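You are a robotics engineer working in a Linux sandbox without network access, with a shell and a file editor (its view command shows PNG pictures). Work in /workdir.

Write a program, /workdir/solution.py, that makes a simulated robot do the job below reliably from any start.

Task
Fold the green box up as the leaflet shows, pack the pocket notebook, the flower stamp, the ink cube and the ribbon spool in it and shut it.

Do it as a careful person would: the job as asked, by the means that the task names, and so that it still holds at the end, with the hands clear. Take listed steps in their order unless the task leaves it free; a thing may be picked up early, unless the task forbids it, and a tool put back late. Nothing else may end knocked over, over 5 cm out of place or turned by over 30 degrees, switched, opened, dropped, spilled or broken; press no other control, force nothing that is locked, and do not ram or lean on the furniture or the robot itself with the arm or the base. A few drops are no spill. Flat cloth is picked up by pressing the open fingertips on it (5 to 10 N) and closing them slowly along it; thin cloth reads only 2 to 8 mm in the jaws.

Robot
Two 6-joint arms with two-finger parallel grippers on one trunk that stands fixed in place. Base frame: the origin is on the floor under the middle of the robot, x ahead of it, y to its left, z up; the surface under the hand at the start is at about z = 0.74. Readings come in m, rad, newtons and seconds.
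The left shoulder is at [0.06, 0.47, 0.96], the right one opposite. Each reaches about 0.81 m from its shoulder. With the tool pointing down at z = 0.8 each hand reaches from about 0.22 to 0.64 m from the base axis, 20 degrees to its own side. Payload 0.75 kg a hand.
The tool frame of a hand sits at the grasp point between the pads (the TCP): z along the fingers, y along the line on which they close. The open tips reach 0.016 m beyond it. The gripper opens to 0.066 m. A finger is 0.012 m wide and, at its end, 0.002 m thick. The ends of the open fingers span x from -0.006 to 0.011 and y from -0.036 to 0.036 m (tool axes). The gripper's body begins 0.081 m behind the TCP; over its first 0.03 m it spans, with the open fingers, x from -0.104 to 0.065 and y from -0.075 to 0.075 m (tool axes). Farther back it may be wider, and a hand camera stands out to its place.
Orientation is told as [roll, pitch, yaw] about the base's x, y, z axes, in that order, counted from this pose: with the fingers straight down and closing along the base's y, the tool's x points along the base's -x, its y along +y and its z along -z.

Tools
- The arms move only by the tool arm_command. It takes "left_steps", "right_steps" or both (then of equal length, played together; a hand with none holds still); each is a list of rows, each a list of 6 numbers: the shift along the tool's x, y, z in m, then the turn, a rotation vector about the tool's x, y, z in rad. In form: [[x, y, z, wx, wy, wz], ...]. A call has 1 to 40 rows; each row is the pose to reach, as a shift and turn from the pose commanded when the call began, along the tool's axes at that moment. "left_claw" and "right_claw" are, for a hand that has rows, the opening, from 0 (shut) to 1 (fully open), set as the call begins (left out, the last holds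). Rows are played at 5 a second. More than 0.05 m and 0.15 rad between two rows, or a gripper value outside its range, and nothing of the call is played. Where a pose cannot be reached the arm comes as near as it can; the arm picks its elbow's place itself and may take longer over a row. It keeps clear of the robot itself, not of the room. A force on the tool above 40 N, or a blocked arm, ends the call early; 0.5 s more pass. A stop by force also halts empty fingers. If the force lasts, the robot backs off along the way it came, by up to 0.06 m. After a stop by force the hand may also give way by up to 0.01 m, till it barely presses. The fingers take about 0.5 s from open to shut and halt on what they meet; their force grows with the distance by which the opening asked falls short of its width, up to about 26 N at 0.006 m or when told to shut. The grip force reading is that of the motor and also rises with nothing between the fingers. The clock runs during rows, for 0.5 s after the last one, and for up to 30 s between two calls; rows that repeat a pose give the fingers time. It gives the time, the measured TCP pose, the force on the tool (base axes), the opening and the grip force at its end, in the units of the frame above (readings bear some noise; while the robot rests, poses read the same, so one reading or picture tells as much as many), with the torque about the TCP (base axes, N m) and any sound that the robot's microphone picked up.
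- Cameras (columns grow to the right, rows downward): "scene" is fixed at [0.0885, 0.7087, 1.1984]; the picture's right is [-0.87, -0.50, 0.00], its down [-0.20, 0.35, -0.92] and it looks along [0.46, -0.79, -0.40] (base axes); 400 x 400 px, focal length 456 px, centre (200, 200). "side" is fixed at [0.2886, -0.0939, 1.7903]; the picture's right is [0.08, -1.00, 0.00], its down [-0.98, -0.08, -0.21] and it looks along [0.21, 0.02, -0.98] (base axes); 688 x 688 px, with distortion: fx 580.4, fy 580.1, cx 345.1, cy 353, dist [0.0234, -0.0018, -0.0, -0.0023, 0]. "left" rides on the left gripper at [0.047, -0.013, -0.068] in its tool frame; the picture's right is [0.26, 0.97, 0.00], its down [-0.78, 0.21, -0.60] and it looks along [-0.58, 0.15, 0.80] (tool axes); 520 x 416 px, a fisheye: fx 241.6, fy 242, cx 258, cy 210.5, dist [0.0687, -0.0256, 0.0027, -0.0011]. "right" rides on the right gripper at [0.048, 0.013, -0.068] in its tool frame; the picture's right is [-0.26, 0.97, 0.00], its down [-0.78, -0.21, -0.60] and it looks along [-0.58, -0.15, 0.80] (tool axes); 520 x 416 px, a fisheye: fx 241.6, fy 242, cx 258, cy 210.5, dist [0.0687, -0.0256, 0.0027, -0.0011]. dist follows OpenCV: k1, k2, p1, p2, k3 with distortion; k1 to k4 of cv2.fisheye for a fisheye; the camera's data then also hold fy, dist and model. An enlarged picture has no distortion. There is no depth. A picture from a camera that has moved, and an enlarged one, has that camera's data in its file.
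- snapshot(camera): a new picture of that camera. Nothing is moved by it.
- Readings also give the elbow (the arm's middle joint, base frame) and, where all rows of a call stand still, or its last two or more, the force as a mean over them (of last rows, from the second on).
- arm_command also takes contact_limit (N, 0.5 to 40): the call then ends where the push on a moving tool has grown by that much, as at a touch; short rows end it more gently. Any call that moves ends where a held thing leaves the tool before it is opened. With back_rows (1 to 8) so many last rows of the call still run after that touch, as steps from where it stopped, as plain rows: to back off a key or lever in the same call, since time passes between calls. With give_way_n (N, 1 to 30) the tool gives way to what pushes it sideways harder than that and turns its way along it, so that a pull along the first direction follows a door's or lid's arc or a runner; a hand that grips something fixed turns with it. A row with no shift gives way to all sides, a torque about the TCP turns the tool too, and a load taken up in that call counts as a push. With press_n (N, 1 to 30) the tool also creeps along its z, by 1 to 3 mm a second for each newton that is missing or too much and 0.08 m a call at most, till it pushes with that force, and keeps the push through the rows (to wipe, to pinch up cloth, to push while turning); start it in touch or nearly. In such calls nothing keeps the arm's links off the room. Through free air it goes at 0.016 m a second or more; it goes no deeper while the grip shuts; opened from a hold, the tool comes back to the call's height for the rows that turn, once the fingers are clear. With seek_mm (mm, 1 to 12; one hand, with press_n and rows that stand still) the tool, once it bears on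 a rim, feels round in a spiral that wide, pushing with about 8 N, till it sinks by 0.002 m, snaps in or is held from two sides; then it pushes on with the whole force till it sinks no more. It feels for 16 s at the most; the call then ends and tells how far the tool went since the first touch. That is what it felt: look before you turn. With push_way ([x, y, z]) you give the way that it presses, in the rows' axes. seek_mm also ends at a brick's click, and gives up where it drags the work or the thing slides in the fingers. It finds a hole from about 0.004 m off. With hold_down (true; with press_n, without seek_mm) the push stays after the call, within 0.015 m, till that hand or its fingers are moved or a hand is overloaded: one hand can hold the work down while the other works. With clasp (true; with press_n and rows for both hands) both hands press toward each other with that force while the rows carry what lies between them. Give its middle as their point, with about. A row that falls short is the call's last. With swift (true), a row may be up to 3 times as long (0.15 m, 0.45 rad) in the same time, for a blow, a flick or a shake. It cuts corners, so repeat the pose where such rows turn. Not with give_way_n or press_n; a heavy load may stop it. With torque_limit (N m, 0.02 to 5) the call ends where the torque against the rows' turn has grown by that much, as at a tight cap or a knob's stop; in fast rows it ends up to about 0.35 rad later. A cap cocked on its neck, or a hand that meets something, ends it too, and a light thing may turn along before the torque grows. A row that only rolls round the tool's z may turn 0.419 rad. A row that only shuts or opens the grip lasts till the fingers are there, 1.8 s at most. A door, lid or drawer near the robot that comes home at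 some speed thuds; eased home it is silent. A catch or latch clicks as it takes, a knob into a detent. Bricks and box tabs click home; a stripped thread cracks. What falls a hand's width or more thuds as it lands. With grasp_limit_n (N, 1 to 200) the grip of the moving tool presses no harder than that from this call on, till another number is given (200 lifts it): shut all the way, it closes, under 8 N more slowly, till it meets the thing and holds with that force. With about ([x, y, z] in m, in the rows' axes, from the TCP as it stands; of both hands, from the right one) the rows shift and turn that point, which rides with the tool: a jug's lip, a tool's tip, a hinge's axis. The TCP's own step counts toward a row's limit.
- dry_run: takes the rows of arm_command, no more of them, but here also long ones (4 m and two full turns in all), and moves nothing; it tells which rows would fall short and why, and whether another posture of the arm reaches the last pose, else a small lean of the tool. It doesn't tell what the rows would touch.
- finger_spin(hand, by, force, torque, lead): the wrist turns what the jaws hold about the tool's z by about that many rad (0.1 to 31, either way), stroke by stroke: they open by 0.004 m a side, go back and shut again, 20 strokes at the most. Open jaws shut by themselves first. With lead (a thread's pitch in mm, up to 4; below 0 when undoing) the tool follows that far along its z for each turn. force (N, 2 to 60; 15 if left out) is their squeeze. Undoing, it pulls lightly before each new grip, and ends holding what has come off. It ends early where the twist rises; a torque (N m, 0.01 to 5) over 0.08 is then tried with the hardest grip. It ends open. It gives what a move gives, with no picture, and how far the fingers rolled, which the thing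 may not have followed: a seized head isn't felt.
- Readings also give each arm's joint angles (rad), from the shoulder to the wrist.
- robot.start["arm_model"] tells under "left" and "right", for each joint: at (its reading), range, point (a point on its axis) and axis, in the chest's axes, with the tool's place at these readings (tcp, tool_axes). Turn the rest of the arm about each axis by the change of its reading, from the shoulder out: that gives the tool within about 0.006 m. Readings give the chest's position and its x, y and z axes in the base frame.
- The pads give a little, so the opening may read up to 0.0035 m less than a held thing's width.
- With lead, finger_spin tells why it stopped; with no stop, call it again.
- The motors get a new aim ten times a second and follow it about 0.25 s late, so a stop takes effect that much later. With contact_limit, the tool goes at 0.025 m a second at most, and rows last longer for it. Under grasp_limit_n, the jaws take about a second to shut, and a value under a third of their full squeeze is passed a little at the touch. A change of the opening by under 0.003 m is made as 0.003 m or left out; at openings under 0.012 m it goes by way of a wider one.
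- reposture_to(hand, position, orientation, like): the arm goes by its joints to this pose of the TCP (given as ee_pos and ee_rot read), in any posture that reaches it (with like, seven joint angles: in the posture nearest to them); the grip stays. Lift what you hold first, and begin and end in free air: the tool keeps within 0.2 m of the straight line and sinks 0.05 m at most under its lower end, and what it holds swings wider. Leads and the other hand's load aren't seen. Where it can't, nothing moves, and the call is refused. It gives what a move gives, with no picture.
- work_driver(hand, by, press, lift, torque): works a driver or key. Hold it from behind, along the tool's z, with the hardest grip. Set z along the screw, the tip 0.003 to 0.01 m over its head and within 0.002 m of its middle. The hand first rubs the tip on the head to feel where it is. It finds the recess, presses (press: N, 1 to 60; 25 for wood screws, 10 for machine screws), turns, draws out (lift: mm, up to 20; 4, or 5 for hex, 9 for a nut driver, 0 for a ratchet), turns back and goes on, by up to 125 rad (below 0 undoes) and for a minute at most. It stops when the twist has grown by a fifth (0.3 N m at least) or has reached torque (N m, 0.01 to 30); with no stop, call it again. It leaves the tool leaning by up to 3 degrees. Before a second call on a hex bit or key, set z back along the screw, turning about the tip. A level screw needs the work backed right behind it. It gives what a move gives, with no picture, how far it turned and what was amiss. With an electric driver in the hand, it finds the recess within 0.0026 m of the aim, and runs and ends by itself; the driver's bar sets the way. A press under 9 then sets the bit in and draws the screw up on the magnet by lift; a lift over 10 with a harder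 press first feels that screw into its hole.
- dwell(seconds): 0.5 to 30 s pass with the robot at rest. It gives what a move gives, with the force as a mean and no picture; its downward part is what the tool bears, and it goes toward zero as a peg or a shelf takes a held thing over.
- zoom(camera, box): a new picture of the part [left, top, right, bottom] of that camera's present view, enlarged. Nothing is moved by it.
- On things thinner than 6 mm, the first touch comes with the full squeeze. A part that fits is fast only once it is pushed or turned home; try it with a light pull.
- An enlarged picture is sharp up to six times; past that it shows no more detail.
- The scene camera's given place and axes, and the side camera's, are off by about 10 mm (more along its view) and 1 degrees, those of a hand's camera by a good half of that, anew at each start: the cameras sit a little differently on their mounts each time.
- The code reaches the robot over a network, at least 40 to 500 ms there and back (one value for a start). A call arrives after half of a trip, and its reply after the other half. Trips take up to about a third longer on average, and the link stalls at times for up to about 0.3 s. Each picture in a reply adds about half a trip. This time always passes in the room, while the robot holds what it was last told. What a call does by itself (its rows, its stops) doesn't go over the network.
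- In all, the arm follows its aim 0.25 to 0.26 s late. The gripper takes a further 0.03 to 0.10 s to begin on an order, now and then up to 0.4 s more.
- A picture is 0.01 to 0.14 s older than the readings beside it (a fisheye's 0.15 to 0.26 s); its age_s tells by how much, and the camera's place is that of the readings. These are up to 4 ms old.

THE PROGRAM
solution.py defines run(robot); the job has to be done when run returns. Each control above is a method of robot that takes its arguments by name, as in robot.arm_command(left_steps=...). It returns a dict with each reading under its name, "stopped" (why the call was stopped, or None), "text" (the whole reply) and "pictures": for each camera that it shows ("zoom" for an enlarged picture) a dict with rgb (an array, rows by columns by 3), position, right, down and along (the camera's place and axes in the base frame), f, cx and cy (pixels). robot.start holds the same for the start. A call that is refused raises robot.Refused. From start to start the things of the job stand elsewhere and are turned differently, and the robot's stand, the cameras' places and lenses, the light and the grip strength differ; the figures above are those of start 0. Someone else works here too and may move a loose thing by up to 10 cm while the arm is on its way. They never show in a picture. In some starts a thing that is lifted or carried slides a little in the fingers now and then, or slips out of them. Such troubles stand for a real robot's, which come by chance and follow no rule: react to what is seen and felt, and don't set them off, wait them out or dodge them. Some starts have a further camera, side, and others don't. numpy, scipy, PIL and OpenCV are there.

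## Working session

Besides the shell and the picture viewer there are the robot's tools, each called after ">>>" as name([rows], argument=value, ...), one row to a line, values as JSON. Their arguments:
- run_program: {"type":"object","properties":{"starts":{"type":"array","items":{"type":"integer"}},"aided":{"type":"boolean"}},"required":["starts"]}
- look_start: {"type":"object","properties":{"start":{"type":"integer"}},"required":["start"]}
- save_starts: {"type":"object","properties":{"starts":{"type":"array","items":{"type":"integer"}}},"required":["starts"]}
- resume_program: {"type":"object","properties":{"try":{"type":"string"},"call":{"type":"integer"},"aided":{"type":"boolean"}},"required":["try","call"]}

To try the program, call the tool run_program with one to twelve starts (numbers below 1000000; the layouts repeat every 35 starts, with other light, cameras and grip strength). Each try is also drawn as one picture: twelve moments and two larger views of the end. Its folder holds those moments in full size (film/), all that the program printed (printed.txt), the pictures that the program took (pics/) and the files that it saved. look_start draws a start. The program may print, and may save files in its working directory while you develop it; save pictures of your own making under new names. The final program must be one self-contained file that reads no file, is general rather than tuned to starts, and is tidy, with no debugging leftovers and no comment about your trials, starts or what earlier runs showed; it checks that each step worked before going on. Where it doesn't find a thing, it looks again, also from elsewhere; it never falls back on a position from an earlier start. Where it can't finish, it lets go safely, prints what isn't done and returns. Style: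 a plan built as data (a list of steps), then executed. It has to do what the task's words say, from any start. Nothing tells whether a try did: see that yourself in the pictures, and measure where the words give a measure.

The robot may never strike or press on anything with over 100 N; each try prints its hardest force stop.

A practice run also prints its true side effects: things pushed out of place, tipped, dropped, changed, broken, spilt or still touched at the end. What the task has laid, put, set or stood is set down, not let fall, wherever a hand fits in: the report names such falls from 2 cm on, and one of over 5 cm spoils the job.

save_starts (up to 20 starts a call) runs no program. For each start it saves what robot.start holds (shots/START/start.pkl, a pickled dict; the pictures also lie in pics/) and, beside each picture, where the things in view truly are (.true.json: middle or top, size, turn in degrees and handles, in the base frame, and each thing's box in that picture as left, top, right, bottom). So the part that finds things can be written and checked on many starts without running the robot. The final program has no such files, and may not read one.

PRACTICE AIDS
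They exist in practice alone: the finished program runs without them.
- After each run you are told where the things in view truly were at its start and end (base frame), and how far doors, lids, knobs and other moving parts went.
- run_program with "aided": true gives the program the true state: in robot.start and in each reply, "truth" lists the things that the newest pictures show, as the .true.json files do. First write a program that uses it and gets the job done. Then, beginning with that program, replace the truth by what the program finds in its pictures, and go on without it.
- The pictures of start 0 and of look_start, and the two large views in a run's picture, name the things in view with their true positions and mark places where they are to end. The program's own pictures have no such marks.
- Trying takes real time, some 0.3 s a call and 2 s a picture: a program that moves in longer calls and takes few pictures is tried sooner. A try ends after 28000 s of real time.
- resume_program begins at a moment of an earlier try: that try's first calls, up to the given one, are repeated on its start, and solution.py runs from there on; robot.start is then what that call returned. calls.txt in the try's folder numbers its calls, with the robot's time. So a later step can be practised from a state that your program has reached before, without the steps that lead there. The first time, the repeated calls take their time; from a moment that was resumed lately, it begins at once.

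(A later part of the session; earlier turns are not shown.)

```bash
cd /workdir; cat src/f_fold.py src/g_lid.py
```

```text
# ---------------------------------------------------------------- folding

CREASE_MOMENT = 1.28  # N mm for each mm of a yielding crease
KEPT = 0.6            # the share of a fold that the card keeps once it has been held there
DOUBLE_WALL = 11.5    # the most that the jaws read on the rolled front wall
FRONT = ["front wall", "wall top", "inner wall", "left front ear", "right front ear", "base"]
HOLDING = {"base": [(x, y) for x in (-40, 0, 40) for y in (-55, 0, 55)],
           "lid": [(x, y) for x in (-45, -20, 20, 45) for y in (15, 45, 75)]}


def resting(T):
    """The pose lifted so that the lowest corner of the fingertips is where their middle was."""
    return raised(T, T[2, 3] - carry(T, SHUT_FINGERS)[:, 2].min())


class Folder(Watcher):
    """Folds the panels."""

    def __init__(self, robot):
        super().__init__(robot)
        self.aims, self.last_sense = {}, {}

    def approach(self, hand, T, width):
        self.travel(hand, T, width)
        self.anchor(hand)

    def press(self, hand, T, force):
        self.move(hand, T, step=2, push=-3 * Z)
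        self.stay(hand, 3, push=-0.6 * force * Z)
        self.stay(hand, 3, push=-force * Z)

    def let_up(self, hand, height=75):
        self.ease(hand, hand.at(hand.goal), hold=2)
        self.move(hand, raised(hand.at(hand.goal), height), step=20)

    def with_holder(self, work, panel, spots, boxes):
        """Picks one of the ways to work, and lets the other hand press on a panel clear of it."""
        def path(hand, spot, lean, spin, bearing):
            T = resting(leaning(hand, carry(self.box.panel(panel), [*spot, CARD / 2]), lean, spin, bearing))
            return [raised(T, 75), T]

        pairs = []
        for hand in {self.other(way.hand) for way in work}:
            ways = [way for way in work if way.hand is not hand][:30]
            with suppress(Trouble):
                holds = self.choices([hand], path, 0, [panel], lambda spot, lean, spin, bearing: 0.004 * lean, boxes,
                                     other=False, spot=spots, lean=(10, 20, 30, 40), spin=range(0, 360, 45),
                                     bearing=(-30, 0, 30))[:400]
                holder = hand.balls(np.array([hold.postures[1] for hold in holds])[:, None], 0)
                for way in ways:
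                    if pairs and way.score + holds[0].score <= max(pair[0] for pair in pairs):
                        break
                    gaps = ball_gap(holder, way.hand.balls(way.postures, 14)).min(-1)
                    scores = way.score + np.array([hold.score for hold in holds]) + 2 * np.minimum(gaps / 25 - 1, 0)
                    i = np.argmax(np.where(gaps > 3, scores, -99))
                    if gaps[i] > 3:
                        pairs.append((scores[i], way, holds[i], gaps[i]))
        if not pairs:
            raise Trouble("the two hands do not fit together at the box")
        _, way, hold, gap = max(pairs, key=lambda pair: pair[0])
        self.worst = min(self.worst, gap / 25)
        self.park(self.choose([way]).hand)
        above, down = path(self.choose([hold]).hand, **hold.options)
        self.approach(hold.hand, above, 0)
        self.check_box(hold.hand)
        self.move(hold.hand, raised(down, 5), step=20)
        self.settle(hold.hand, 2, 2)
        self.press(hold.hand, down, 16)
        return way

    def pinch(self, hand, grip, length, angle, dip):
        """Presses one fingertip down behind a crease, closes the other on the panel's edge and rolls it up."""
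        def at(roll, width, up=CARD / 2):
            return grip(-7, up + 0.02 * max(roll, 0), roll, width)

        span = length * cos(angle)
        dip = -1 if angle > 4 else dip
        self.move(hand, at(dip, span + 12, 7), width=span + 12)
        self.settle(hand)
        self.press(hand, at(dip, span + 12), 21)
        inward = unit(grip(-1, 0)[:3, 3] - grip(0, 0)[:3, 3])
        self.stay(hand, 4, width=span - 10, grasp_limit_n=10, push=4 * inward - 21 * Z)
        held = np.clip(hand.width, span - 3, span + 7)
        self.move(hand, *[at(roll, held - 0.05 * roll)
                          for roll in (*np.linspace(dip, 1, 7)[1:], 2, 3.5, 5, 6.5, 8, *range(10, 35, 2))])
        self.move(hand, at(46, held - 2.3), swing=2, push=2 * inward - 17 * Z, hold=10)
        self.ease(hand, at(46, held - 2.3, 4), hold=2)
        self.move(hand, at(46, held - 2.3, 18), at(40, held, 30), width=span + 15, step=8)

    def start_fold(self, name):
        """Brings a flat panel off the table; returns the hand and its way of gripping."""
        def path(hand, along, lean, flip):
            grip = jaws(self.box.crease(name), along, lean, flip)
            return [grip(-9, 80, 0, 58), *[grip(-9, 1.5, roll, 58) for roll in (-3, 20, 46)], grip(0, 32), grip(-14, 29, 26)]

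        panels = [name, "inner wall"] if name == "wall top" else [name]
        length = LENGTH[name] + sum(LENGTH[n] - 2.8 for n in panels[1:])
        spots = full_height(name, (-30, -15, 0, 15, 30, 40)) if len(panels) == 1 else (-15, 0, 15)
        way = self.choose(self.choices(self.hands, path, 50, [*panels, PANELS[name].parent, "base"],
                                       lambda along, lean, flip: 0.012 * abs(lean) + 0.001 * abs(along), other=False,
                                       along=spots, lean=LEANS, flip=(0, 1)))
        hand = way.hand
        if inset(self.table, carry(self.box.crease(name), [way.options["along"], length, 0])) < 12:
            raise Trouble(f"the {name} hangs over the table's edge")
        self.park(self.other(hand))
        self.approach(hand, way.postures[0], OPEN)
        self.check_box(hand)
        for dip in (-2.4, -3, -1.6, -3.6, None):
            angle = sum(self.box.angle[n] for n in panels)
            if angle > 15:
                return hand, way.options
            if dip is None:
                raise Trouble(f"the {name} does not come off the table")
            self.pinch(hand, jaws(self.box.crease(name), **way.options), length, max(angle, 0), dip)
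            self.box.angle[panels[-1]] = 25
            self.move(hand, raised(path(hand, **way.options)[0], -10), width=OPEN, swing=7)
            self.read_box(self.box_views([hand]), panels[-1:], 30)

    def stand_up(self, name):
        """Gets a panel's edge off the table, closes the jaws on it, which stands it up, and leans it inward."""
        hand, options = self.start_fold(name)
        grip, length, angle = jaws(self.box.crease(name), **options), LENGTH[name], self.box.angle[name]
        span, rise = length * cos(angle), length * sin(angle)
        height = min(length - rise + 2, length - 8)

        def at(lean):
            return grip(height * cos(lean), height * sin(lean), lean - 90)

        self.move(hand, grip(-6, 12, -2, span + 18), width=span + 18)
        self.move(hand, grip(-2, 2.5, -2, span + 10), step=5)
        self.settle(hand)
        self.stay(hand, 2, width=span + 10)
        self.move(hand, *[grip((length - rise / sin(t) / 2) * cos(t), length * sin(t) - rise + 2)
                          for t in np.linspace(angle, 90, 7)], width=0, grasp_limit_n=15, hold=2)
        self.move(hand, *map(at, np.linspace(90, 114, 4)), width=0, grasp_limit_n=200, push=-3 * Z, hold=25)
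        self.ease(hand, *map(at, np.linspace(114, 88, 4)))
        self.move(hand, grip(-3, height, 0, 30), width=30, hold=2)
        self.box.angle[name] = 65
        self.move(hand, grip(-3, 85, 0, 30), step=20)

    def overfold(self, name, goal):
        """Which way and how far to push a panel for it to rest at goal, allowing for what the last push gave."""
        short, sense = goal - self.box.angle[name], self.last_sense.pop(name, 0)
        if sense and abs(short) < 16:
            self.aims[name, sense] = min(self.aims[name, sense] + short * (1.4 if sense > 0 else 1), 168)
        sense = 1 if short > 0 else -1
        return sense, self.aims.setdefault((name, sense), goal / KEPT + 1 if sense > 0 else goal + 2)

    def sweep(self, name, goal, at, out, back, width, cost, **options):
        """Pushes a panel along the poses at(hand, angle, face) and holds it there, so that it comes to rest at goal."""
        crease, start = self.box.crease(name), self.box.angle[name]
        sense, over = self.overfold(name, goal)
        holder = "lid" if "lid" in name else "base"

        def path(hand, **mix):
            first = at(hand, start - 16 * sense, -sense, **mix)
            return [raised(first, 60), first, *[at(hand, angle, -sense, **mix) for angle in np.linspace(start, over, 4)[1:]]]

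        ways = self.choices(self.hands, path, width(over), [name, PANELS[name].parent], cost, other=False, **options)
        way = self.with_holder(ways, holder, HOLDING[holder], [self.box, self.box.folded({name: over})])
        hand = way.hand

        def poses(angles):
            return [at(hand, angle, -sense, **way.options) for angle in angles]

        self.approach(hand, way.postures[0], width(start - 16 * sense))
        self.move(hand, *poses([start - 16 * sense]), step=15)
        self.settle(hand, 2, 2)
        load = CREASE_MOMENT * BREADTH[name] / out * (sense > 0)
        angles = np.linspace(start, over, int(abs(over - start) / 6) + 2)
        for stretch in filter(len, [angles[angles < 0], *np.array_split(angles[angles >= 0], 4)]):
            normal = (crease @ turn(0, stretch[-1]))[:3, 2]
            self.move(hand, *poses(stretch), width=width(stretch[0]), swing=7, push=load * normal)
            if self.correct(hand, 0.5, normal) > 14:
                raise Trouble(f"the {name} is stuck")
        self.settle(hand, 4, 0.8, normal)
        self.wait(10)
        self.ease(hand, *poses(np.linspace(over, goal - sense * back, 10)), swing=7)
        self.box.angle[name], self.last_sense[name] = goal, sense
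        self.let_up(hand, 60)
        self.let_up(self.other(hand))

    def lay_over(self, name, goal):
        """Over-folds a standing panel with the shut fingertips, or pushes it back if it leans in too far."""
        crease, out = self.box.crease(name), LENGTH[name] - 10

        def at(hand, angle, face, along, lean, spin):
            return touching(crease @ turn(0, angle), name, along, out, leaning(hand, crease[:3, 3], lean, spin), face)

        self.sweep(name, goal, at, out, -28 if goal > self.box.angle[name] else 10, lambda angle: 0,
                   lambda along, lean, spin: 0.006 * lean + 0.002 * abs(along),
                   along=full_height(name, (-40, -20, 0, 20, 40)), lean=(0, 10, 20, 30), spin=range(0, 360, 45))
        self.box.angle.update({ear: min(self.box.angle[ear], -42) for ear in CARRIED[name][1:] if self.box.angle[ear] < 20})

    def turn_ear(self, name, goal):
        """Turns an ear in between the jaws, pushing low on it and down so that its side keeps its angle."""
        crease, out = self.box.crease(name), LENGTH[name] - 8

        def width(angle):
            return 36 if angle < 0 else 10

        def at(hand, angle, face, lean, flip):
            push = (crease @ turn(0, np.clip(angle, 0, 135)))[:3, 2]
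            late = np.clip((angle - 70) / 70, 0, 1)
            down = unit(leaning(hand, crease[:3, 3], lean, 0)[:3, 2] + 0.2 * late * push)
            x = unit(np.cross(push, down))
            axes = np.stack([x, np.cross(down, x), down], 1)
            place = carry(crease @ turn(0, angle), [-(3 + 4 * late) * np.sign(crease[2, 0]), out, face * CARD / 2])
            return pose(place - face * axes[:, 1] * width(angle) / 2, axes) @ turn(2, 180 * flip)

        self.sweep(name, goal, at, out, 4, width, lambda lean, flip: 0.02 * lean, lean=(0, 5, 10, 15, 20), flip=(0, 1))

    def lift_front(self):
        self.let_up(self.start_fold("wall top")[0], 20)

    def front_point(self, name, out, wall, top=0, inner=0):
        """A point on the outer face of a front panel, out from and above the front crease."""
        box = self.box.folded({"front wall": wall, "wall top": top, "inner wall": inner})
        return carry(inverse(box.crease("front wall")) @ box.panel(name), [0, out, -CARD / 2])[1:]

    def front_way(self, keys, spots, lean=LEANS, flip=(0, 1)):
        def path(hand, **mix):
            return [T for stretch in keys(**mix) for T, _ in (stretch[0], stretch[-1])]

        ways = self.choices(self.hands, path, 40, FRONT, lambda lean, flip: 0.008 * abs(lean), other=False, lean=lean, flip=flip)
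        way = self.with_holder(ways, "base", [(x, y) for x in spots for y in (45, 62)], [self.box])
        return way.hand, keys(**way.options)

    def outer_finger(self, lean, flip, along=0):
        grip = jaws(self.box.crease("front wall"), along, lean, flip)
        return lambda point, roll, width: (grip(*(point - width * np.array([cos(roll), sin(roll)])), roll, width), width)

    def raise_front(self):
        """Lifts the front wall with the outer finger and bends its upper part in over the ears."""
        top, inner = self.box.angle["wall top"] + 9, self.box.angle["inner wall"] + 18

        def keys(lean, flip):
            at = self.outer_finger(lean, flip)
            under = [at(np.array(point), -45, 50) for point in ((112, 70), (112, 6), (112, 3), (92, 3))]
            rise = [at(self.front_point("inner wall", 36, wall, top, inner), -45, 50) for wall in np.linspace(0, 90, 12)]
            over = [at(self.front_point("inner wall", 34, wall, 18, bend), -45 + 0.3 * (bend - inner), 50)
                    for wall, bend in zip((89, 84, 79, 76, 75, 75, 75, 75), np.linspace(inner, 104, 8))]
            return under, rise[:4], rise[4:8], rise[8:], over[:4], over[4:]

        hand, (under, *stretches) = self.front_way(keys, (-30, 0, 30))
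        under = [T for T, _ in under]
        self.approach(hand, under[0], 50)
        self.move(hand, under[1], step=15)
        self.settle(hand)
        self.move(hand, *under[2:], step=5)
        for stretch in stretches:
            self.move(hand, *[T for T, _ in stretch])
            self.correct(hand)
        self.settle(hand)
        self.wait(10)
        self.ease(hand, *[T for T, _ in stretches[-1][::-1]], raised(stretches[-2][0][0], 15))
        self.move(hand, hand.at(hand.goal) @ shift(0, 0, -45), step=15)
        self.box.angle.update({"front wall": 50, "wall top": 7, "inner wall": 60})
        self.let_up(self.other(hand))

    def roll_front(self):
        """Backs the front wall near one end with one finger, rolls the inner wall down with the other and locks it."""
        wall, end = self.box.angle["front wall"], -self.box.side()

        def keys(lean, flip):
            at = self.outer_finger(lean, flip, 45 * end)
            first = self.front_point("front wall", 38, wall - 10)
            come = [at(first + back, -45, OPEN) for back in (45, 0)]
            rise = [at(self.front_point("front wall", 38 - 4 * share, wall + share * (90 - wall)), -45 - 17 * share, OPEN)
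                    for share in np.linspace(0, 1, 6)]
            down = [at(self.front_point("front wall", 30, 90), -56, width) for width in (66, 60, 54)]
            for way, top, height in ((160, 8, 30), (180, 12, 30), (200, 16, 29), (215, 18, 27), (230, 18, 24),
                                     (245, 25, 21), (255, 50, 19)):
                back = self.front_point("front wall", height, 90)
                span = back - self.front_point("inner wall", 33, 90, top, way - 90 - top)
                down.append(at(back, np.degrees(np.arctan2(span[1], span[0])), np.hypot(*span)))
            return come, rise, down + [at(self.front_point("front wall", 19, 90), 0, 9)]

        hand, (come, rise, down) = self.front_way(keys, [-36 * end], lean=[15 * end], flip=[int(end > 0)])
        inward = -self.box.crease("front wall")[:3, 1]
        self.approach(hand, come[0][0], OPEN)
        self.move(hand, come[1][0])
        self.settle(hand)
        self.move(hand, *[T for T, _ in rise], push=7 * inward, hold=2)
        self.box.angle["front wall"], self.clicks = 90, 0
        for (T, _), (_, width) in zip(down[1:], down):
            self.move(hand, T, width=width, step=4, swing=3, hold=1, grasp_limit_n=200,
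                      push=(2 + 5 * np.clip(width / 20 - 1, 0, 1)) * inward - 6 * (width < 46) * Z)
        self.stay(hand, 7, width=0, push=-12 * Z)
        self.seat_inner_wall(hand, down[-1][0])
        self.box.angle.update({"wall top": 76, "inner wall": 104, "left front ear": 90, "right front ear": 90})
        self.let_up(self.other(hand))
        self.lock_front(hand, end)

    def seat_inner_wall(self, hand, clamped):
        """Where the tabs catch on the floor, rolls the shut jaws outward, so that the inner one draws them up."""
        axis = self.box.crease("front wall")[:3, 0]
        for roll in (-6, -12, -18, -24, 0):
            if roll and self.gripping(hand, 5, DOUBLE_WALL):
                continue
            rolled = pose(clamped[:3, 3], Rotation.from_rotvec(np.radians(roll) * axis).as_matrix() @ clamped[:3, :3])
            self.move(hand, rolled, push=(5 if roll else -12) * Z, hold=3)
        self.wait(4)
        if not self.gripping(hand, 5, DOUBLE_WALL + 1):
            raise Trouble("the inner wall does not come down")

    def lock_front(self, clamp, end):
        """Presses on the clamped wall's top with the flank of the other hand's finger till the tabs click home."""
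        self.stay(clamp, 6, width=0, grasp_limit_n=7, push=-4 * Z)
        hand, crease = self.other(clamp), self.box.crease("front wall")
        crease = crease @ shift(0, (inverse(crease) @ clamp.at())[1, 3], 0)

        def path(hand, along, lean, swing, flip):
            T = crease @ shift(along, 2.8, 49.5) @ turn(2, swing) @ turn(0, lean) @ turn(0, 180) @ turn(2, 180 * flip)
            return [raised(T, 60), T]

        way = self.choose(self.choices([hand], path, 0, FRONT, lambda along, lean, swing, flip: 0.02 * (65 - lean), room=12,
                                       along=-end * np.array([25, 35, 45]), lean=(60, 65), swing=(-10, 0, 10), flip=(0, 1)))
        above, down = path(hand, **way.options)
        self.approach(hand, above, 0)
        self.move(hand, raised(down, 12))
        self.settle(hand)
        self.move(hand, down, step=2, push=-3 * Z)
        for force in (10, 18, 25, 29, 31, 33):
            self.stay(hand, 4, push=-force * Z)
            if self.clicks >= 2 and force > 26 or np.linalg.norm(hand.force) > 33:
                break
        self.wait(3)
        self.stay(clamp, 3, width=0, grasp_limit_n=200, push=-8 * Z)
        self.ease(hand, down, hold=2)
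        self.move(hand, down @ shift(0, 0, -22), raised(down @ shift(0, 0, -22), 50), step=8)
        self.ease(clamp, clamp.at(clamp.goal), width=24, hold=3)
        self.let_up(clamp)


# ---------------------------------------------------------------- the lid

Hold = namedtuple("Hold", "hand above down")


class Closer(Folder):
    """Raises and shuts the lid."""

    def lid_hands(self):
        """The hand on the side of the lid and the other one."""
        return self.hands[::self.box.side()]

    def lid_ways(self, hand, boxes, out, first=None):
        """The ways to push the lid through the states of the boxes, with the fingertips so far out on it."""
        def path(hand, along, lean, swing, spin):
            axes = self.box.place @ turn(2, swing) @ turn(0, -lean) @ DOWN @ turn(2, spin)
            return ([pose(carry(self.box.place, [along, *first]), axes[:3, :3])] if first else []) + [
                touching(box.panel("lid"), "lid", along, out, axes) for box in boxes]

        return self.choices([hand], path, 0, ["lid", "lid flap"],
                            lambda along, lean, swing, spin: 0.005 * abs(swing) + 0.004 * abs(along),
                            stages=boxes[:1] * bool(first) + boxes, other=False, room=15,
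                            along=(-25, 0, 25), lean=(40, 48), swing=range(-45, 46, 15), spin=range(0, 360, 45))

    def wall_hold(self, hand, boxes, walls, clear_of):
        """The best way for a hand to clamp one of the standing walls, clear of the other hand's postures."""
        found = []
        for name in walls:
            def path(hand, along, lean, flip):
                T = jaws(self.box.crease(name), along, lean, flip)(-3 * (name in FRONT), 28)
                return [T @ shift(0, 0, -55), T]

            with suppress(Trouble):
                found += self.choices([hand], path, 24, FRONT if name in FRONT else [name],
                                      lambda along, lean, flip: 0.005 * abs(lean) + 0.001 * abs(along), boxes,
                                      other=False, room=15, along=range(-50, 51, 10),
                                      lean=(-50, -40, -30, -15, 0, 15, 30, 40, 50), flip=(0, 1))
        others = self.other(hand).balls(clear_of, 0)
        gaps = [ball_gap(hand.balls(hold.postures[:, None], 24), others).min() for hold in found]
        found = [hold._replace(score=min(hold.score, gap / 20)) for hold, gap in zip(found, gaps) if gap > 3]
        if not found:
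            raise Trouble("no hand can hold the box")
        return Hold(hand, *hand.at(self.choose(sorted(found, key=lambda hold: -hold.score)).postures))

    def take_hold(self, hold):
        self.park(self.other(hold.hand))
        self.approach(hold.hand, hold.above, 24)
        self.check_box(hold.hand)
        self.move(hold.hand, hold.down)
        self.settle(hold.hand)
        self.stay(hold.hand, 5, width=0, grasp_limit_n=200)
        if not self.gripping(hold.hand, 0.8, 12):
            raise Trouble("the jaws missed the wall")

    def drop_hold(self, hold):
        self.ease(hold.hand, hold.down, width=24, hold=2)
        self.move(hold.hand, hold.above)

    @staticmethod
    def gripping(hand, low, high):
        return low < hand.width < high

    def raise_back(self):
        """Lifts the box by its front wall to get under the lid, then pushes the back wall and the lid up."""
        hand, holder = self.lid_hands()
        folds = [(12, 3), (20, 6), (30, 10), (45, 15), (60, 15), (75, 15), (90, 15)]
        boxes = [self.box.folded({"back wall": wall, "lid": lid}) for wall, lid in folds]
        way = self.choose(self.lid_ways(hand, boxes, 130, first=(266, 18)))
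        flap = LENGTH["lid flap"] * cos(self.box.angle["lid flap"])
        hold = self.wall_hold(holder, boxes[-1:], ["front wall"], way.postures)
        under, *sweep = hand.at(way.postures)
        behind = pose((45 + max(flap, 0)) * self.box.place[:3, 1])
        self.take_hold(hold)
        self.move(holder, raised(hold.down, 75))
        self.approach(hand, raised(behind @ under, 90), 0)
        self.move(hand, behind @ under, under)
        self.move_both({holder: [hold.down], hand: [sweep[0]]}, {holder: -5 * Z}, step=6)
        self.move(hand, *sweep[1:])
        self.wait(10)
        self.move(hand, *sweep[-2:2:-1], behind @ sweep[3])
        self.box.angle.update({"back wall": 43, "lid": 2})
        self.drop_hold(hold)

    def lid_at(self, hand, angle):
        """The pose straight below the hand in which it holds the lid at an angle."""
        T = hand.at(hand.goal)
        panel = self.box.folded({"back wall": 90, "lid": angle}).panel("lid")
        fingers = carry(inverse(panel) @ T, SHUT_FINGERS)
        return raised(T, (-CARD / 2 - fingers[fingers[:, 1] < LENGTH["lid"], 2].max()) / panel[2, 2])

    def tuck_flap(self, hand, holder):
        """Pushes the flap in past the front wall while the lid comes down on it."""
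        lid = self.box.angle["lid"]
        boxes = [self.box.folded({"lid": lid + more, "lid flap": 90}) for more in (0, 8)]

        def flap_end(box):
            return carry(inverse(box.place) @ box.panel("lid flap"), [0, LENGTH["lid flap"], -CARD / 2])

        height = flap_end(boxes[0])[2] + 13

        def path(hand, lean, swing, spin):
            axes = self.box.place @ turn(2, swing) @ turn(0, lean) @ DOWN @ turn(2, spin)
            return [pose(carry(self.box.place, [0, y, height + up]), axes[:3, :3])
                    for y, up in ((-125, 22), (-98, 0), (-71, 0), (-69, -12))]

        way = self.choose(self.choices([holder], path, 0, [*FRONT, "lid", "lid flap"],
                                       lambda lean, swing, spin: 0.005 * abs(swing), room=15, lean=(50, 60),
                                       swing=(-40, -20, 0, 20, 40), spin=range(0, 360, 45)))
        away, before, pushed, low = holder.at(way.postures)
        inward = self.box.place[:3, 1]
        self.approach(holder, away, 0)
        self.move(holder, before)
        self.settle(holder)
        self.move(holder, pushed, step=3, push=4 * inward)
        self.settle(holder)
        self.move_both({hand: [self.lid_at(hand, lid + 8)], holder: [low]}, {hand: -2 * Z}, step=2, hold=2)
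        self.ease(holder, before, away)

    def shut_lid(self):
        """Swings the lid over while the other hand holds the box, tucks the flap in and presses the lid home."""
        hand, holder = self.lid_hands()
        wall, lid = self.box.angle["back wall"], self.box.angle["lid"]
        end = max(48, lid + 12)
        folds = [(wall - 12, lid), (wall, lid), ((wall + 90) / 2, lid + 5), (90, lid + 10), (90, (lid + 10 + end) / 2), (90, end)]
        boxes = [self.box.folded({"back wall": wall, "lid": lid}) for wall, lid in folds]
        way = self.choose(self.lid_ways(hand, boxes, 115))
        hold = self.wall_hold(holder, boxes[-1:], ["left side", "right side"], way.postures)
        sweep = hand.at(way.postures)
        self.take_hold(hold)
        self.stay(holder, 2, push=-6 * Z)
        self.approach(hand, sweep[0], 0)
        self.move(hand, *sweep[1:])
        self.settle(hand)
        self.box.angle.update(boxes[-1].angle)
        self.drop_hold(hold)
        self.park(holder)
        self.move(hand, self.lid_at(hand, 71), step=4, push=-1.5 * Z)
        self.settle(hand)
        self.box.angle["lid"] = 71
        self.look(["lid", "lid flap"], [holder])
        self.tuck_flap(hand, holder)
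        self.box.angle.update({"lid": 80, "lid flap": 100})
        self.park(holder)
        self.move(hand, self.lid_at(hand, 90), step=3, push=-6 * Z)
        self.press(hand, self.lid_at(hand, 90), 16)
        self.wait(10)
        self.box.angle.update({"lid": 90, "lid flap": 90})
        self.let_up(hand, 100)
        self.wait(10)
```

```bash
cd /workdir; cat src/h_pack.py src/i_run.py; cat dev/h.py dev/build.sh dev/ed.py
```

```text
# ---------------------------------------------------------------- moving things and the box

GRIP_HEIGHT = 6.0
INSIDE = np.array([(-77, -64), (77, -64), (77, 75), (-77, 75)], float)


def between(A, B, share, yaw):
    """Level poses on the straight way from A to B, turning by yaw."""
    share = np.asarray(share, float)
    return pose(A[:3, 3] + share[..., None] * (B - A)[:3, 3], about(2, np.radians(heading(A) + share * yaw)))


def outline(name, place):
    return carry(place, np.c_[footprint(name), np.zeros(len(footprint(name)))])


def hull_balls(name, places):
    """Small spheres on the faces of a thing in each of the places."""
    half = THINGS[name].size / 2 - 4
    points = grid(*[np.linspace(-half[i], half[i], int(half[i] / 8) + 2) for i in (0, 1)], 4).reshape(-1, 3)
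    if THINGS[name].corners > 4:
        points[:, :2] *= np.minimum(1, half[0] / (np.hypot(*points[:, :2].T) + 1e-9))[:, None]
    return points @ np.swapaxes(places[..., :3, :3], -1, -2) + places[..., None, :3, 3], np.full(len(points), 4.0)


class Packer(Closer):
    """Slides the box, and carries the things."""

    def in_box(self, name):
        return name in self.things and inset(INSIDE, outline(name, inverse(self.box.place) @ self.things[name])).min() > 0

    def gap_round(self, name, places, but=()):
        """The free room round a thing in each of the places."""
        balls = hull_balls(name, places)
        return np.min([block_gap(block, *balls) for block in self.obstacles() if block.name not in (name, *but)], 0)

    def grips(self, name, goals, release):
        """The ways to take a thing by its sides and to put it at one of the goals, opening by release there."""
        kind, place = THINGS[name], self.things[name]

        def path(hand, goal, side, lean, flip):
            grip = shift(0, 0, GRIP_HEIGHT) @ turn(2, 90) @ turn(1, lean) @ DOWN @ turn(2, 180 * flip)
            ends = place @ turn(2, side) @ grip, goals[goal] @ grip
            return [ends[0] @ shift(0, 0, -95), ends[0], ends[1], ends[1] @ shift(0, 0, -70)]

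        ways = []
        for hand in self.hands:
            mixes = [dict(goal=goal, side=side, lean=lean, flip=flip) for goal in range(len(goals))
                     for side in range(0, 360, kind.period) for lean in LEANS for flip in (0, 1)]
            q = hand.solve(np.array([path(hand, **mix) for mix in mixes]))
            margin = np.minimum(hand.margin(q[:, :2]), hand.margin(q[:, 2:]))
            for i in np.flatnonzero(margin > 0):
                ways.append(Choice(min(margin[i] / 0.2, 1) - 0.012 * abs(mixes[i]["lean"]) - 0.01 * mixes[i]["goal"]
                                   - 0.04 * np.abs(q[i, 1] - q[i, 2]).max(), hand, mixes[i], q[i]))
        found = []
        for way in sorted(ways, key=lambda way: -way.score)[:300]:
            rooms = [self.clearance(way.hand, q, min(kind.size[0] + more, OPEN), [name, "base"], None, False).min()
                     for q, more in ((way.postures[:2], 22), (way.postures[2:], release))]
            if min(rooms) > 0:
                found.append(way._replace(score=way.score + min(min(rooms) / 8 - 1, 0)))
            if found and max(other.score for other in found) >= way.score:
                break
        if not found:
            raise Trouble(f"no grip takes the {name} where it belongs")
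        return sorted(found, key=lambda way: -way.score)

    def see_thing(self, hand, name):
        """Looks at a thing from the hand; returns how far it lies from where it was expected."""
        known = self.things[name]
        area = [(known[i, 3] - 170, known[i, 3] + 170) for i in (0, 1)]
        if self.note_things([self.view(hand.name)], [name], area, 1.0):
            self.seek([name])
            return np.inf
        yaw = wrap(heading(self.things[name]) - heading(known), THINGS[name].period) * (THINGS[name].corners <= 4)
        self.things[name] = pose(self.things[name][:3, 3], known[:3, :3]) @ turn(2, yaw)
        return np.linalg.norm((self.things[name] - known)[:2, 3]) + abs(yaw)

    def carry_way(self, hand, name, grip, start, goal):
        """Level poses for a held thing from start to goal, as low over the table as they can be."""
        heights, found = np.array([14, 36, 62, 90, 125, 160, 195, 230]), []
        corners = [[carry(self.box.place, [side * x, y, 0]) for y in ys]
                   for side in (-1, 1) for x in (120, 165) for ys in ((0,), (120,), (300, 60))]
        for vias, extra in itertools.product([[]] + corners, (0, 360, -360)):
            stops = np.array([start[:3, 3], *vias, goal[:3, 3]])
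            gone = np.r_[0, np.linalg.norm(np.diff(stops, axis=0), axis=1).cumsum()]
            yaw = wrap(heading(goal) - heading(start)) + extra
            share = np.linspace(0, 1, int(max(gone[-1] / 20, abs(yaw) / 8)) + 3)
            level = between(start, goal, np.clip(share / 0.8, 0, 1), yaw)
            level[:, :2, 3] = np.stack([np.interp(share * gone[-1], gone, stops[:, i]) for i in (0, 1)], 1)
            if hand.margin(np.r_[[hand.goal], hand.solve(level @ grip)]) <= 0:
                continue
            poses = pose(heights[:, None] * Z)[:, None] @ level
            q = hand.solve(poses @ grip)
            free = ((self.gap_round(name, poses) > 8) & (hand.margin(q[..., None, :]) > 0)
                    & (self.clearance(hand, q, hand.width, []) > 6))
            free[:2, [0, -1]] |= free[2, [0, -1]]
            lifts = np.pad(free.argmax(0), 2, mode="edge")
            lifts = sliding_window_view(lifts, 5).max(1)
            if free[lifts, np.arange(len(level))].all():
                falls = heights[lifts] + 400 * (inset(self.table, level[:, :3, 3]) < 15)
                found.append((np.maximum(falls, 25).sum(), list(poses[lifts, np.arange(len(level))])))
        if not found:
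            raise Trouble(f"no free way for the {name}")
        return min(found, key=lambda way: way[0])[1]

    def set_down(self, hand, T, release):
        """Lowers the load till it rests, lets it go and draws the fingers back."""
        self.move(hand, T, step=3, push=-2 * Z, hold=2)
        hand.load = None
        self.ease(hand, T, width=min(hand.width + release + 1.5, OPEN), hold=3, grasp_limit_n=200)
        self.move(hand, T @ shift(0, 0, -70), step=8)

    def put(self, name, goals, release):
        """Takes a thing to one of the goals."""
        size = THINGS[name].size
        for _ in range(4):
            way = self.choose(self.grips(name, goals, release))
            hand, known = way.hand, self.things[name]
            self.park(self.other(hand))
            self.approach(hand, way.postures[0], OPEN)
            if self.see_thing(hand, name) < 12:
                break
        else:
            raise Trouble(f"the {name} keeps moving")
        start, goal = self.things[name] @ turn(2, way.options["side"]), goals[way.options["goal"]]
        grip = inverse(known @ turn(2, way.options["side"])) @ hand.at(way.postures[1])
        self.move(hand, start @ grip @ shift(0, 0, -size[2] - 4), width=min(size[0] + 22, OPEN), step=15)
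        self.settle(hand)
        self.move(hand, start @ grip, step=4, hold=1)
        if hand.at()[2, 3] - (start @ grip)[2, 3] > size[2] - GRIP_HEIGHT - 5:
            raise Trouble(f"a finger came down on the {name}")
        self.settle(hand, 2, 2)
        self.stay(hand, 6, width=0, grasp_limit_n=22)
        if not self.gripping(hand, size[0] - 6, size[0] + 4):
            raise Trouble(f"the jaws missed the {name}")
        hand.load = name
        del self.things[name]
        poses = self.carry_way(hand, name, grip, start, goal)
        self.move(hand, *[T @ grip for T in poses], step=20, swing=8)
        if not self.gripping(hand, size[0] - 6, size[0] + 6):
            raise Trouble(f"the {name} slipped out")
        self.settle(hand)
        self.move(hand, raised(goal @ grip, 8), step=8)
        self.settle(hand, 2)
        self.set_down(hand, goal @ grip, release)
        self.things[name] = goal
        self.see_thing(hand, name)

    def pack(self, name):
        slot = THINGS[name].slot
        goals = [self.box.place @ shift(-2 * slot[0, 3] * mirrored, 0, 0) @ slot for mirrored in range(1 + (slot[0, 3] != 0))]
        goals = [goal for goal in goals if self.gap_round(name, goal, ["base"]) > 2]
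        if not goals:
            raise Trouble(f"the {name}'s place in the box is taken")
        self.put(name, goals, 7)

    def put_aside(self, name):
        """Takes a thing out of the way, to the nearest free place at its side of the table."""
        place = self.things[name]
        spots = grid(np.arange(260, 520, 30), np.sign(place[1, 3]) * np.arange(470, 640, 30), TABLE).reshape(-1, 3)
        spots = spots[(inset(self.table, spots) > 60) & (self.gap_round(name, pose(spots)) > 50)]
        if not len(spots):
            raise Trouble(f"there is no room to put the {name} aside")
        spots = spots[np.argsort(np.linalg.norm(spots - place[:3, 3], axis=1))[:3]]
        self.put(name, [pose(spot) @ turn(2, yaw) for spot in spots for yaw in (0, 90)], 16)

    def drag(self, boxes):
        """Presses one hand on the flat lid and one on the base, and takes the box through the places of the boxes."""
        def path(hand, spot, lean, spin):
            poses = [resting(leaning(hand, carry(box.place, [0, spot, CARD / 2]), lean, spin)) for box in boxes]
            return [raised(poses[0], 75), *poses, raised(poses[-1], 75)]

        def on_table(spots):
            return [y for y in spots if inset(self.table, np.array([carry(box.place, [0, y, 0]) for box in boxes])).min() > 30]

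        front = (0, -50, -155) if self.box.angle["inner wall"] < 3 else (0, 50)
        ways = [self.choices([hand], path, 0, ["base", "lid", "inner wall"], lambda spot, lean, spin: 0.006 * lean,
                             stages=[boxes[0], *boxes, boxes[-1]], other=False,
                             spot=on_table(spots), lean=(10, 20, 30, 40), spin=range(0, 360, 45))[:12]
                for hand, spots in zip(self.lid_hands(), ((205, 160, 255), front))]
        pair = max(itertools.product(*ways), key=lambda pair: sum(way.score for way in pair) + min(
            ball_gap(*[way.hand.balls(way.postures, 0) for way in pair]).min() / 15, 3))
        paths = {way.hand: path(self.choose([way]).hand, **way.options) for way in pair}
        self.park()
        for hand, poses in paths.items():
            self.approach(hand, poses[0], 0)
        self.check_box(hand)
        for hand, poses in paths.items():
            self.move(hand, raised(poses[1], 5), step=20)
            self.press(hand, poses[1], 9)
        self.move_both({hand: poses[2:-1] for hand, poses in paths.items()},
                       {hand: 5 * unit((poses[-2] - poses[1])[:3, 3]) - 9 * Z for hand, poses in paths.items()}, hold=2)
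        self.box.place = boxes[-1].place
        for hand in paths:
            self.let_up(hand)

    def tow(self, boxes):
        """Clamps a standing wall and takes the box through the places of the boxes."""
        def path(hand, wall, along, lean, flip):
            poses = [jaws(box.crease(wall), along, lean, flip)(-3 * (wall in FRONT), 30) for box in boxes]
            return [poses[0] @ shift(0, 0, -55), *poses, poses[-1] @ shift(0, 0, -55)]

        walls = ["front wall", "left side", "right side"]
        way = self.choose(self.choices(self.hands, path, 18, FRONT + walls,
                                       lambda wall, along, lean, flip: 0.008 * abs(lean) + 0.1 * walls.index(wall),
                                       stages=[boxes[0], *boxes, boxes[-1]], other=False, room=12,
                                       wall=walls, along=(-30, 0, 30), lean=(-30, -15, 0, 15, 30), flip=(0, 1)))
        above, down, *along, away = path(way.hand, **way.options)
        self.take_hold(Hold(way.hand, above, down))
        self.move(way.hand, *[raised(T, 1.5) for T in along], step=8, swing=2, hold=2)
        self.settle(way.hand, 1, 3)
        self.box.place = boxes[-1].place
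        self.drop_hold(Hold(way.hand, away, along[-1]))

    def slide(self, goal):
        """Moves the box, with what is in it, along the table."""
        start, packed = self.box.place, list(filter(self.in_box, self.things))
        boxes = [self.box.moved(place) for place in between(start, goal, np.linspace(0, 1, 7), wrap(heading(goal) - heading(start)))]
        gaps = [self.leaflet_gap(box) for box in boxes]
        if min(gaps) < min(gaps[0] - 2, 12):
            raise Trouble("the box would touch the leaflet")
        self.brush_past(boxes, set(self.things) - set(packed))
        inside = {name: self.things.pop(name) for name in packed}
        try:
            (self.drag if self.box.angle["back wall"] < 12 else self.tow)(boxes)
        finally:
            self.things.update({name: self.box.place @ inverse(start) @ place for name, place in inside.items()})

    def leaflet_gap(self, box):
        return block_gap(self.leaflet, np.concatenate([carry(box.panel(name), OUTLINE[name]) for name in PANELS]), 0)

    def brush_past(self, boxes, names):
        for name in names:
            balls = hull_balls(name, self.things[name])
            if min(block_gap(block, *balls) for box in boxes for block in box.blocks()) < 14:
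                self.in_the_way(name)

    def in_the_way(self, name):
        raise Trouble(f"the {name} is in the way")


# ---------------------------------------------------------------- the plan

Step = namedtuple("Step", "title action arguments watch done")
FAIR, GOOD, TRIES = 0.35, 0.55, 5


def stands(name, low, high=180):
    return lambda work: low <= work.box.angle[name] <= high


def locked(work):
    angle = work.box.angle
    return 83 <= angle["front wall"] <= 97 and angle["wall top"] + angle["inner wall"] > 165


def shut(work):
    angle = work.box.angle
    return angle["back wall"] + angle["lid"] > 174 and angle["lid"] > 82


def crease_steps(name, goal, low, high):
    return [Step(f"lift the {name}", "stand_up", [name], [name], stands(name, 45)),
            Step(f"fold the {name}", "lay_over", [name, goal], CARRIED[name], stands(name, low, high))]


def ear_step(side, end, goal, high):
    name = f"{side} {end} ear"
    return Step(f"turn in the {name}", "turn_ear", [name, goal], [f"{side} side", name], stands(name, 72, high))


FRONT_WALLS, LID = FRONT[:3], ["back wall", "lid"]
PLAN = [
    Step("find the box and the things", "survey", [], None, lambda work: work.calibrated),
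    Step("slide the blank to the middle", "centre", [], None, lambda work: work.near(next(work.stations()))),
    *crease_steps("left side", 94, 88, 101),
    *crease_steps("right side", 94, 88, 101),
    *[ear_step(side, end, goal, high) for end, goal, high in (("front", 85, 97), ("back", 87, 100)) for side in ("left", "right")],
    Step("lift the front wall", "lift_front", [], FRONT_WALLS,
         lambda work: sum(work.box.angle[name] for name in FRONT_WALLS) > 15),
    Step("raise the front wall", "raise_front", [], FRONT_WALLS, stands("front wall", 35)),
    Step("lock the inner wall", "roll_front", [], FRONT_WALLS, locked),
    *crease_steps("lid flap", 83, 77, 89),
    *crease_steps("left lid wing", 89, 85.5, 94),
    *crease_steps("right lid wing", 89, 85.5, 94),
    Step("raise the back wall", "raise_back", [], LID, stands("back wall", 28)),
    *[Step(f"pack the {name}", "pack", [name], [], lambda work, name=name: work.in_box(name)) for name in THINGS],
    Step("shut the lid", "shut_lid", [], LID, shut),
]


class Rehearsal(Packer):
    """Goes through a step in thought, to learn how well it fits and which things lie in its way."""

    def __init__(self, work, ignored=()):
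        vars(self).update(copy.deepcopy({name: value for name, value in vars(work).items() if name not in ("robot", "cameras")}))
        self.worst, self.ignored, self.brushed = 1.0, set(ignored), set()
        for hand in self.hands:
            hand.goal = hand.read = self.rest(hand)

    def rate(self, action, arguments):
        try:
            getattr(self, action)(*arguments)
        except Trouble:
            self.worst = -1.0
        return self

    def assume(self, place):
        """Takes the box, with what is in it, to be at a place."""
        motion = place @ inverse(self.box.place)
        self.things.update({name: motion @ self.things[name] for name in filter(self.in_box, self.things)})
        self.box.place = place
        self.brush_past([self.box], self.ignored)

    def play(self, postures, pushes=None, widths=None, **options):
        for hand, q in postures.items():
            balls = hand.balls(np.array(q), max(hand.width, (widths or {}).get(hand, 0)))
            self.brushed |= {name for name in self.ignored if block_gap(thing_block(name, self.things[name]), *balls).min() < 12}
            hand.goal = hand.read = q[-1]
            hand.width = (widths or {}).get(hand, hand.width)

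    def in_the_way(self, name):
        self.brushed.add(name)

    def skip(self, *arguments, **options):
        return 0

    call = anchor = look = read_box = box_views = check_box = see_thing = skip

    @staticmethod
    def gripping(hand, low, high):
        return True


class Worker(Packer):
    """Carries the plan out."""

    def stations(self):
        """Places for the box on the table and clear of the leaflet; the handiest come first."""
        side = self.box.side()
        spots = itertools.product(range(335, 500, 15), range(-140, 50, 30), (0, -12, 12))
        for x, y, yaw in sorted(spots, key=lambda s: abs(s[0] - 412) / 15 + abs(s[1] + 78) / 25 + abs(s[2]) / 5):
            place = shift(x, side * y, self.box.place[2, 3]) @ turn(2, 90 + side * (yaw - 90))
            if inset(self.table, carry(place, OUTLINE["base"])).min() > 5 and self.leaflet_gap(self.box.moved(place)) > 25:
                yield place

    def near(self, place):
        return np.abs(apart(self.box.place, place) / np.repeat([12, 0.06], 3)).max() < 1

    def loose(self):
        return [name for name in self.things if not self.in_box(name)]

    def clear(self, names):
        for name in sorted(names, key=lambda name: -abs(self.things[name][1, 3])):
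            self.put_aside(name)

    def bring(self, place):
        """Slides the box to a place, after putting aside what lies in its way."""
        self.clear(Rehearsal(self, self.loose()).rate("slide", [place]).brushed)
        self.slide(place)
        self.look()

    def centre(self):
        self.seek([name for name in THINGS if name not in self.things])
        self.bring(next(self.stations()))

    def make_room(self, step):
        """Moves the box and the loose things, if need be, till the hands fit well for a step."""
        for _ in range(3):
            best = Rehearsal(self).rate(step.action, step.arguments)
            if best.worst >= FAIR:
                return
            best, others = (best.worst + 0.1, None, ()), set(self.loose()) - set(step.arguments)
            for place in [None, *self.stations()]:
                trial = Rehearsal(self, others)
                if place is not None:
                    trial.assume(place)
                trial.rate(step.action, step.arguments)
                if trial.worst > best[0] and (place is None or Rehearsal(self, self.loose()).rate("slide", [place]).worst > -1):
                    best = trial.worst, place, trial.brushed
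                if best[0] >= GOOD:
                    break
            _, place, names = best
            if place is None and not names:
                return
            self.clear(names)
            if place is not None:
                self.bring(place)

    def let_go(self):
        """Sets down what is held, opens the jaws and draws the hands back from the work."""
        for hand in sorted(self.hands, key=lambda hand: np.linalg.norm(hand.push)):
            hand.reset(hand.read, hand.sent)
            if hand.load and hand.width > 20:
                with suppress(Trouble):
                    self.move(hand, raised(hand.at(), TABLE + GRIP_HEIGHT - hand.at()[2, 3]), step=5, contact_limit=8)
            hand.load = None
            for step in (np.eye(4), shift(0, 0, -45)) if hand.at()[2, 3] < TABLE + 190 else ():
                with suppress(Trouble):
                    self.move(hand, hand.at(hand.goal) @ step, width=min(hand.width + 7 * (hand.width > 1), OPEN), hold=2,
                              grasp_limit_n=200)
            with suppress(Trouble):
                self.anchor(hand)
        self.park()

    def perform(self, step):
        """Tries a step till it is done; tells whether it is."""
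        troubled = False
        for tries_left in range(TRIES, -1, -1):
            try:
                if troubled:
                    self.let_go()
                    if self.calibrated:
                        self.look(step.watch or [])
                        self.seek([name for name in THINGS if name not in self.things])
                troubled = False
                if step.done(self) or not tries_left:
                    break
                if step.watch is not None:
                    self.make_room(step)
                getattr(self, step.action)(*step.arguments)
                if step.watch is not None:
                    self.look(step.watch)
            except Trouble as trouble:
                print(f"While trying to {step.title}: {trouble}.")
                troubled = True
        return not troubled and step.done(self)


def run(robot):
    work = Worker(robot)
    undone = list(itertools.dropwhile(work.perform, PLAN))
    with suppress(Trouble):
        work.let_go()
    print("Not done: " + ", ".join(step.title for step in undone) if undone else "The box is folded, packed and shut.")
import pickle,sys,os,traceback,time,glob,json
for _f in sorted(glob.glob('/workdir/src/[a-z]_*.py')): exec(compile(open(_f).read(),os.path.basename(_f),'exec'))
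np.set_printoptions(precision=1,suppress=True,linewidth=200)
def short(n): return n if n=='lid' else ''.join(w[0] for w in n.split())
def fmt(x):
    if isinstance(x,Choice): return f'{x.hand.name[0]} {x.score:.2f} '+','.join(f'{k[:2]}={v}' for k,v in x.options.items())
    if isinstance(x,float): return f'{x:.1f}'
    return str(x)
def pl(T): return f'({T[0,3]:.0f},{T[1,3]:.0f},{heading(T):.1f})'
def truth_box(truth,box):
    ang={k.replace('green box ',''):t['now'] for k,t in truth.items() if 'now' in t}; b=truth.get('green box',{}); A=[];W=[]
    tb=box.folded(ang); tb.place=np.eye(4)
    if b: A.append([0,0,0.]); W.append(b['centre'])
    for n in ang:
        p=PANELS[n].parent
        while p in ang: p=PANELS[p].parent
        if p=='base' and 'ear' not in n and 'wing' not in n: A.append(tb.crease(n)[:3,3]); W.append(truth['green box '+n]['pivot'])
    place=None
    if len(A)>2:
        A=np.array(A)[:,:2]; W=np.array(W)[:,:2]*1e3; a=A-A.mean(0); w=W-W.mean(0); yaw=np.arctan2((a[:,0]*w[:,1]-a[:,1]*w[:,0]).sum(),(a*w).sum())
        place=pose(np.r_[W.mean(0)-about(2,yaw)[:2,:2]@A.mean(0),741.4],about(2,yaw))
    return ang,place
class Dev(Worker):
    n=0; gauge=np.eye(4)
    def __init__(s,robot,resume=None):
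        s.t0=time.time()
        if resume:
            f=glob.glob(f'/workdir/runs/{resume[0]:03d}_start*/state_{resume[1]}.pkl')[0]
            vars(s).update(pickle.load(open(f,'rb'))); s.robot=robot; s.t0=time.time()
            for k in('aims','last_sense'): vars(s).setdefault(k,{})
            s.cameras=pickle.load(open(os.path.dirname(f)+'/cams.pkl','rb')); pickle.dump(s.cameras,open('cams.pkl','wb'))
            return
        super().__init__(robot); s.n=0; s.truth={}; s.fresh={}; s.clock=0; s.pics=0
        pickle.dump(s.cameras,open('cams.pkl','wb'))
    def keep(s):
        pickle.dump({k:v for k,v in vars(s).items() if k not in('robot','cameras')},open(f'state_{s.n}.pkl','wb'))
    def call(s,control,**k):
        s.n+=1; r=super().call(control,**k); s.clock=r.get('clock',s.clock)
        if control in('zoom','snapshot'): s.pics+=1
        else: s.fresh={}
        for t in (r.get('truth') or []): s.truth[t['name']]=t; s.fresh[t['name']]=t
        if control not in('zoom','snapshot') and s.box is not None:
            fr=sys._getframe(1); st=[]
            while fr and len(st)<2:
                if fr.f_code.co_name not in('send','play','move','move_both','stay','wait','ease','call') and not fr.f_code.co_filename.endswith('h.py') or fr.f_code.co_filename=='e_watch.py': st.append(f'{fr.f_code.co_name}:{fr.f_lineno}')
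                fr=fr.f_back
            B=inverse(s.box.place); o=f'{s.n} {s.clock:.0f}s {"<".join(st)}'
            for h in s.hands:
                T=B@h.at(); G=B@h.at(h.goal)
                if T[2,3]<200: o+=f' | {h.name[0]}{"*" if h.name+"_steps" in k else ""} {np.round(T[:3,3])} m{np.round(T[:3,3]-G[:3,3])} F{np.round(B[:3,:3]@h.force)} w{h.width:.0f} g{h.squeeze:.0f}'
            open('trace.txt','a').write(re.sub(r' +',' ',o.replace('. ',' ').replace('.]',']').replace('-0 ','0 ').replace('-0]','0]')).replace('[ ','[')+'\n')
        STD=('clock','chest','stops so far')+tuple(h+k for h in ('left','right') for k in ('_ee_','_force','_wrist','_width','_gripper','_joint','_elbow',' joints allow'))
        ex=[l for l in r['text'].split('\n') if not l.startswith(STD) and 'mean force' not in l]
        if ex and control not in('zoom','snapshot'): print('  TEXT',s.n,' '.join(ex).replace('; the commanded pose is now the measured one','')[:150])
        return r
    def choose(s,c):
        print('  way',s.n,fmt(c[0])); return super().choose(c)
    def stamp(s): return f'[{s.n} p{s.pics} {s.clock:.0f}s real {time.time()-s.t0:.0f} cpu {time.process_time():.0f}]'
    def report(s,tag,names=()):
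        ang,place=truth_box(s.fresh,s.box); e=''
        if place is not None and tag=='survey': s.gauge=s.box.place@inverse(place)
        if place is not None: d=apart(s.gauge@place,s.box.place); e=f'err({d[0]:.1f},{d[1]:.1f},{np.degrees(d[5]):.1f})'
        print(' ',tag,s.n,pl(s.box.place),e,' '.join(f'{short(k)}={v:.0f}'+(f'/{ang[k]:.0f}' if k in ang else '') for k,v in s.box.angle.items() if k in names or abs(v-ang.get(k,v))>2.5))
    def read_box(s,views,names,*a):
        small=[{k:(v if k!='rgb' else (v*1.).astype(np.float16)) for k,v in vars(w).items() if k in('place','model','dist','focal','centre','rgb')} for w in views]
        pickle.dump((small,s.box.place,s.box.angle,list(names),a,truth_box(s.fresh,s.box)),open(f'look_{s.n}.pkl','wb'))
        try: super().read_box(views,names,*a)
        finally: s.report('look',names)
    def note_things(s,views,names,*a):
        m=super().note_things(views,names,*a); o=[]
        for n in names:
            if n in m: o.append(short(n)+' missing'); continue
            t=s.fresh.get(n) or s.truth.get(n); T=inverse(s.gauge)@s.things[n]
            o.append(short(n)+pl(T)+(f' err({T[0,3]-1e3*t["centre"][0]:.1f},{T[1,3]-1e3*t["centre"][1]:.1f},{wrap(heading(T)-t["yaw"],THINGS[n].period):.0f})' if t else ''))
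        if len(views)==1: print('  things',s.n,' '.join(o))
        return m
    def where(s,hand,T=None,tag=''):
        T=s.box.place if T is None else T; print(f'  {tag} {hand.name[0]} tip',(inverse(T)@hand.at())[:3,3],'miss',s.miss(hand),'F',hand.force,f'w {hand.width:.1f} g {hand.squeeze}')
    probe=None
    def play(s,postures,*a,**k):
        try: super().play(postures,*a,**k)
        finally:
            if s.probe: s.peek(postures)
    def peek(s,hands):
        s.picture('side' if 'side' in s.corrections else 'scene',np.concatenate([carry(s.box.panel(n),OUTLINE[n]) for n in s.probe])); s.pics-=1
        ang,place=truth_box(s.fresh,s.box); C=s.box.crease(s.probe[0]); o=f'   {s.n} '+(pl(s.gauge@place) if place is not None else '')+' '+' '.join(f'{short(k)}={ang[k]:.0f}' for k in s.probe if k in ang)
        for h in hands:
            T=inverse(C)@h.at(); G=inverse(C)@h.at(h.goal); o+=f' {h.name[0]} {np.round(T[:3,3])} miss{np.round(T[:3,3]-G[:3,3])} F{np.round(C[:3,:3].T@h.force)} w{h.width:.0f} g{h.squeeze:.0f}'
        print(o.replace('. ',' ').replace('.]',']').replace('  ',' '))
    def survey(s):
        super().survey(); s.fresh=s.truth; s.report('survey'); print('  table',s.table.min(0),'leaflet',pl(s.leaflet.frame),list(s.corrections),{short(k):pl(v) for k,v in s.things.items()})
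    def perform(s,step):
        s.step=PLAN.index(step); s.keep(); print(f'#{s.step}',step.title,s.stamp(),flush=True); return super().perform(step)
    def slide(s,goal): print('  slide',pl(goal)); super().slide(goal)
    def put_aside(s,name): print('  aside',name); super().put_aside(name)
def whole(first=None,last=None):
    def go(b):
        for st in PLAN[getattr(b,'step',0) if first is None else first:last]:
            if not b.perform(st): print('GAVE UP',st.title); break
        b.step+=1; b.let_go()
    return go
def trial(fn,resume=None):
    def run(robot):
        b=Dev(robot,resume)
        try: fn(b)
        except Exception: traceback.print_exc(limit=-4,file=sys.stdout)
        b.keep(); print('end',b.stamp())
    return run
#!/bin/bash
cat /workdir/src/[a-z]_*.py > ${1:-/workdir/solution.py}
def sub(f,a,b,n=1):
    s=open('/workdir/src/'+f).read(); assert s.count(a)>=1,(f,a); open('/workdir/src/'+f,'w').write(s.replace(a,b) if n==0 else s.replace(a,b,n))
```

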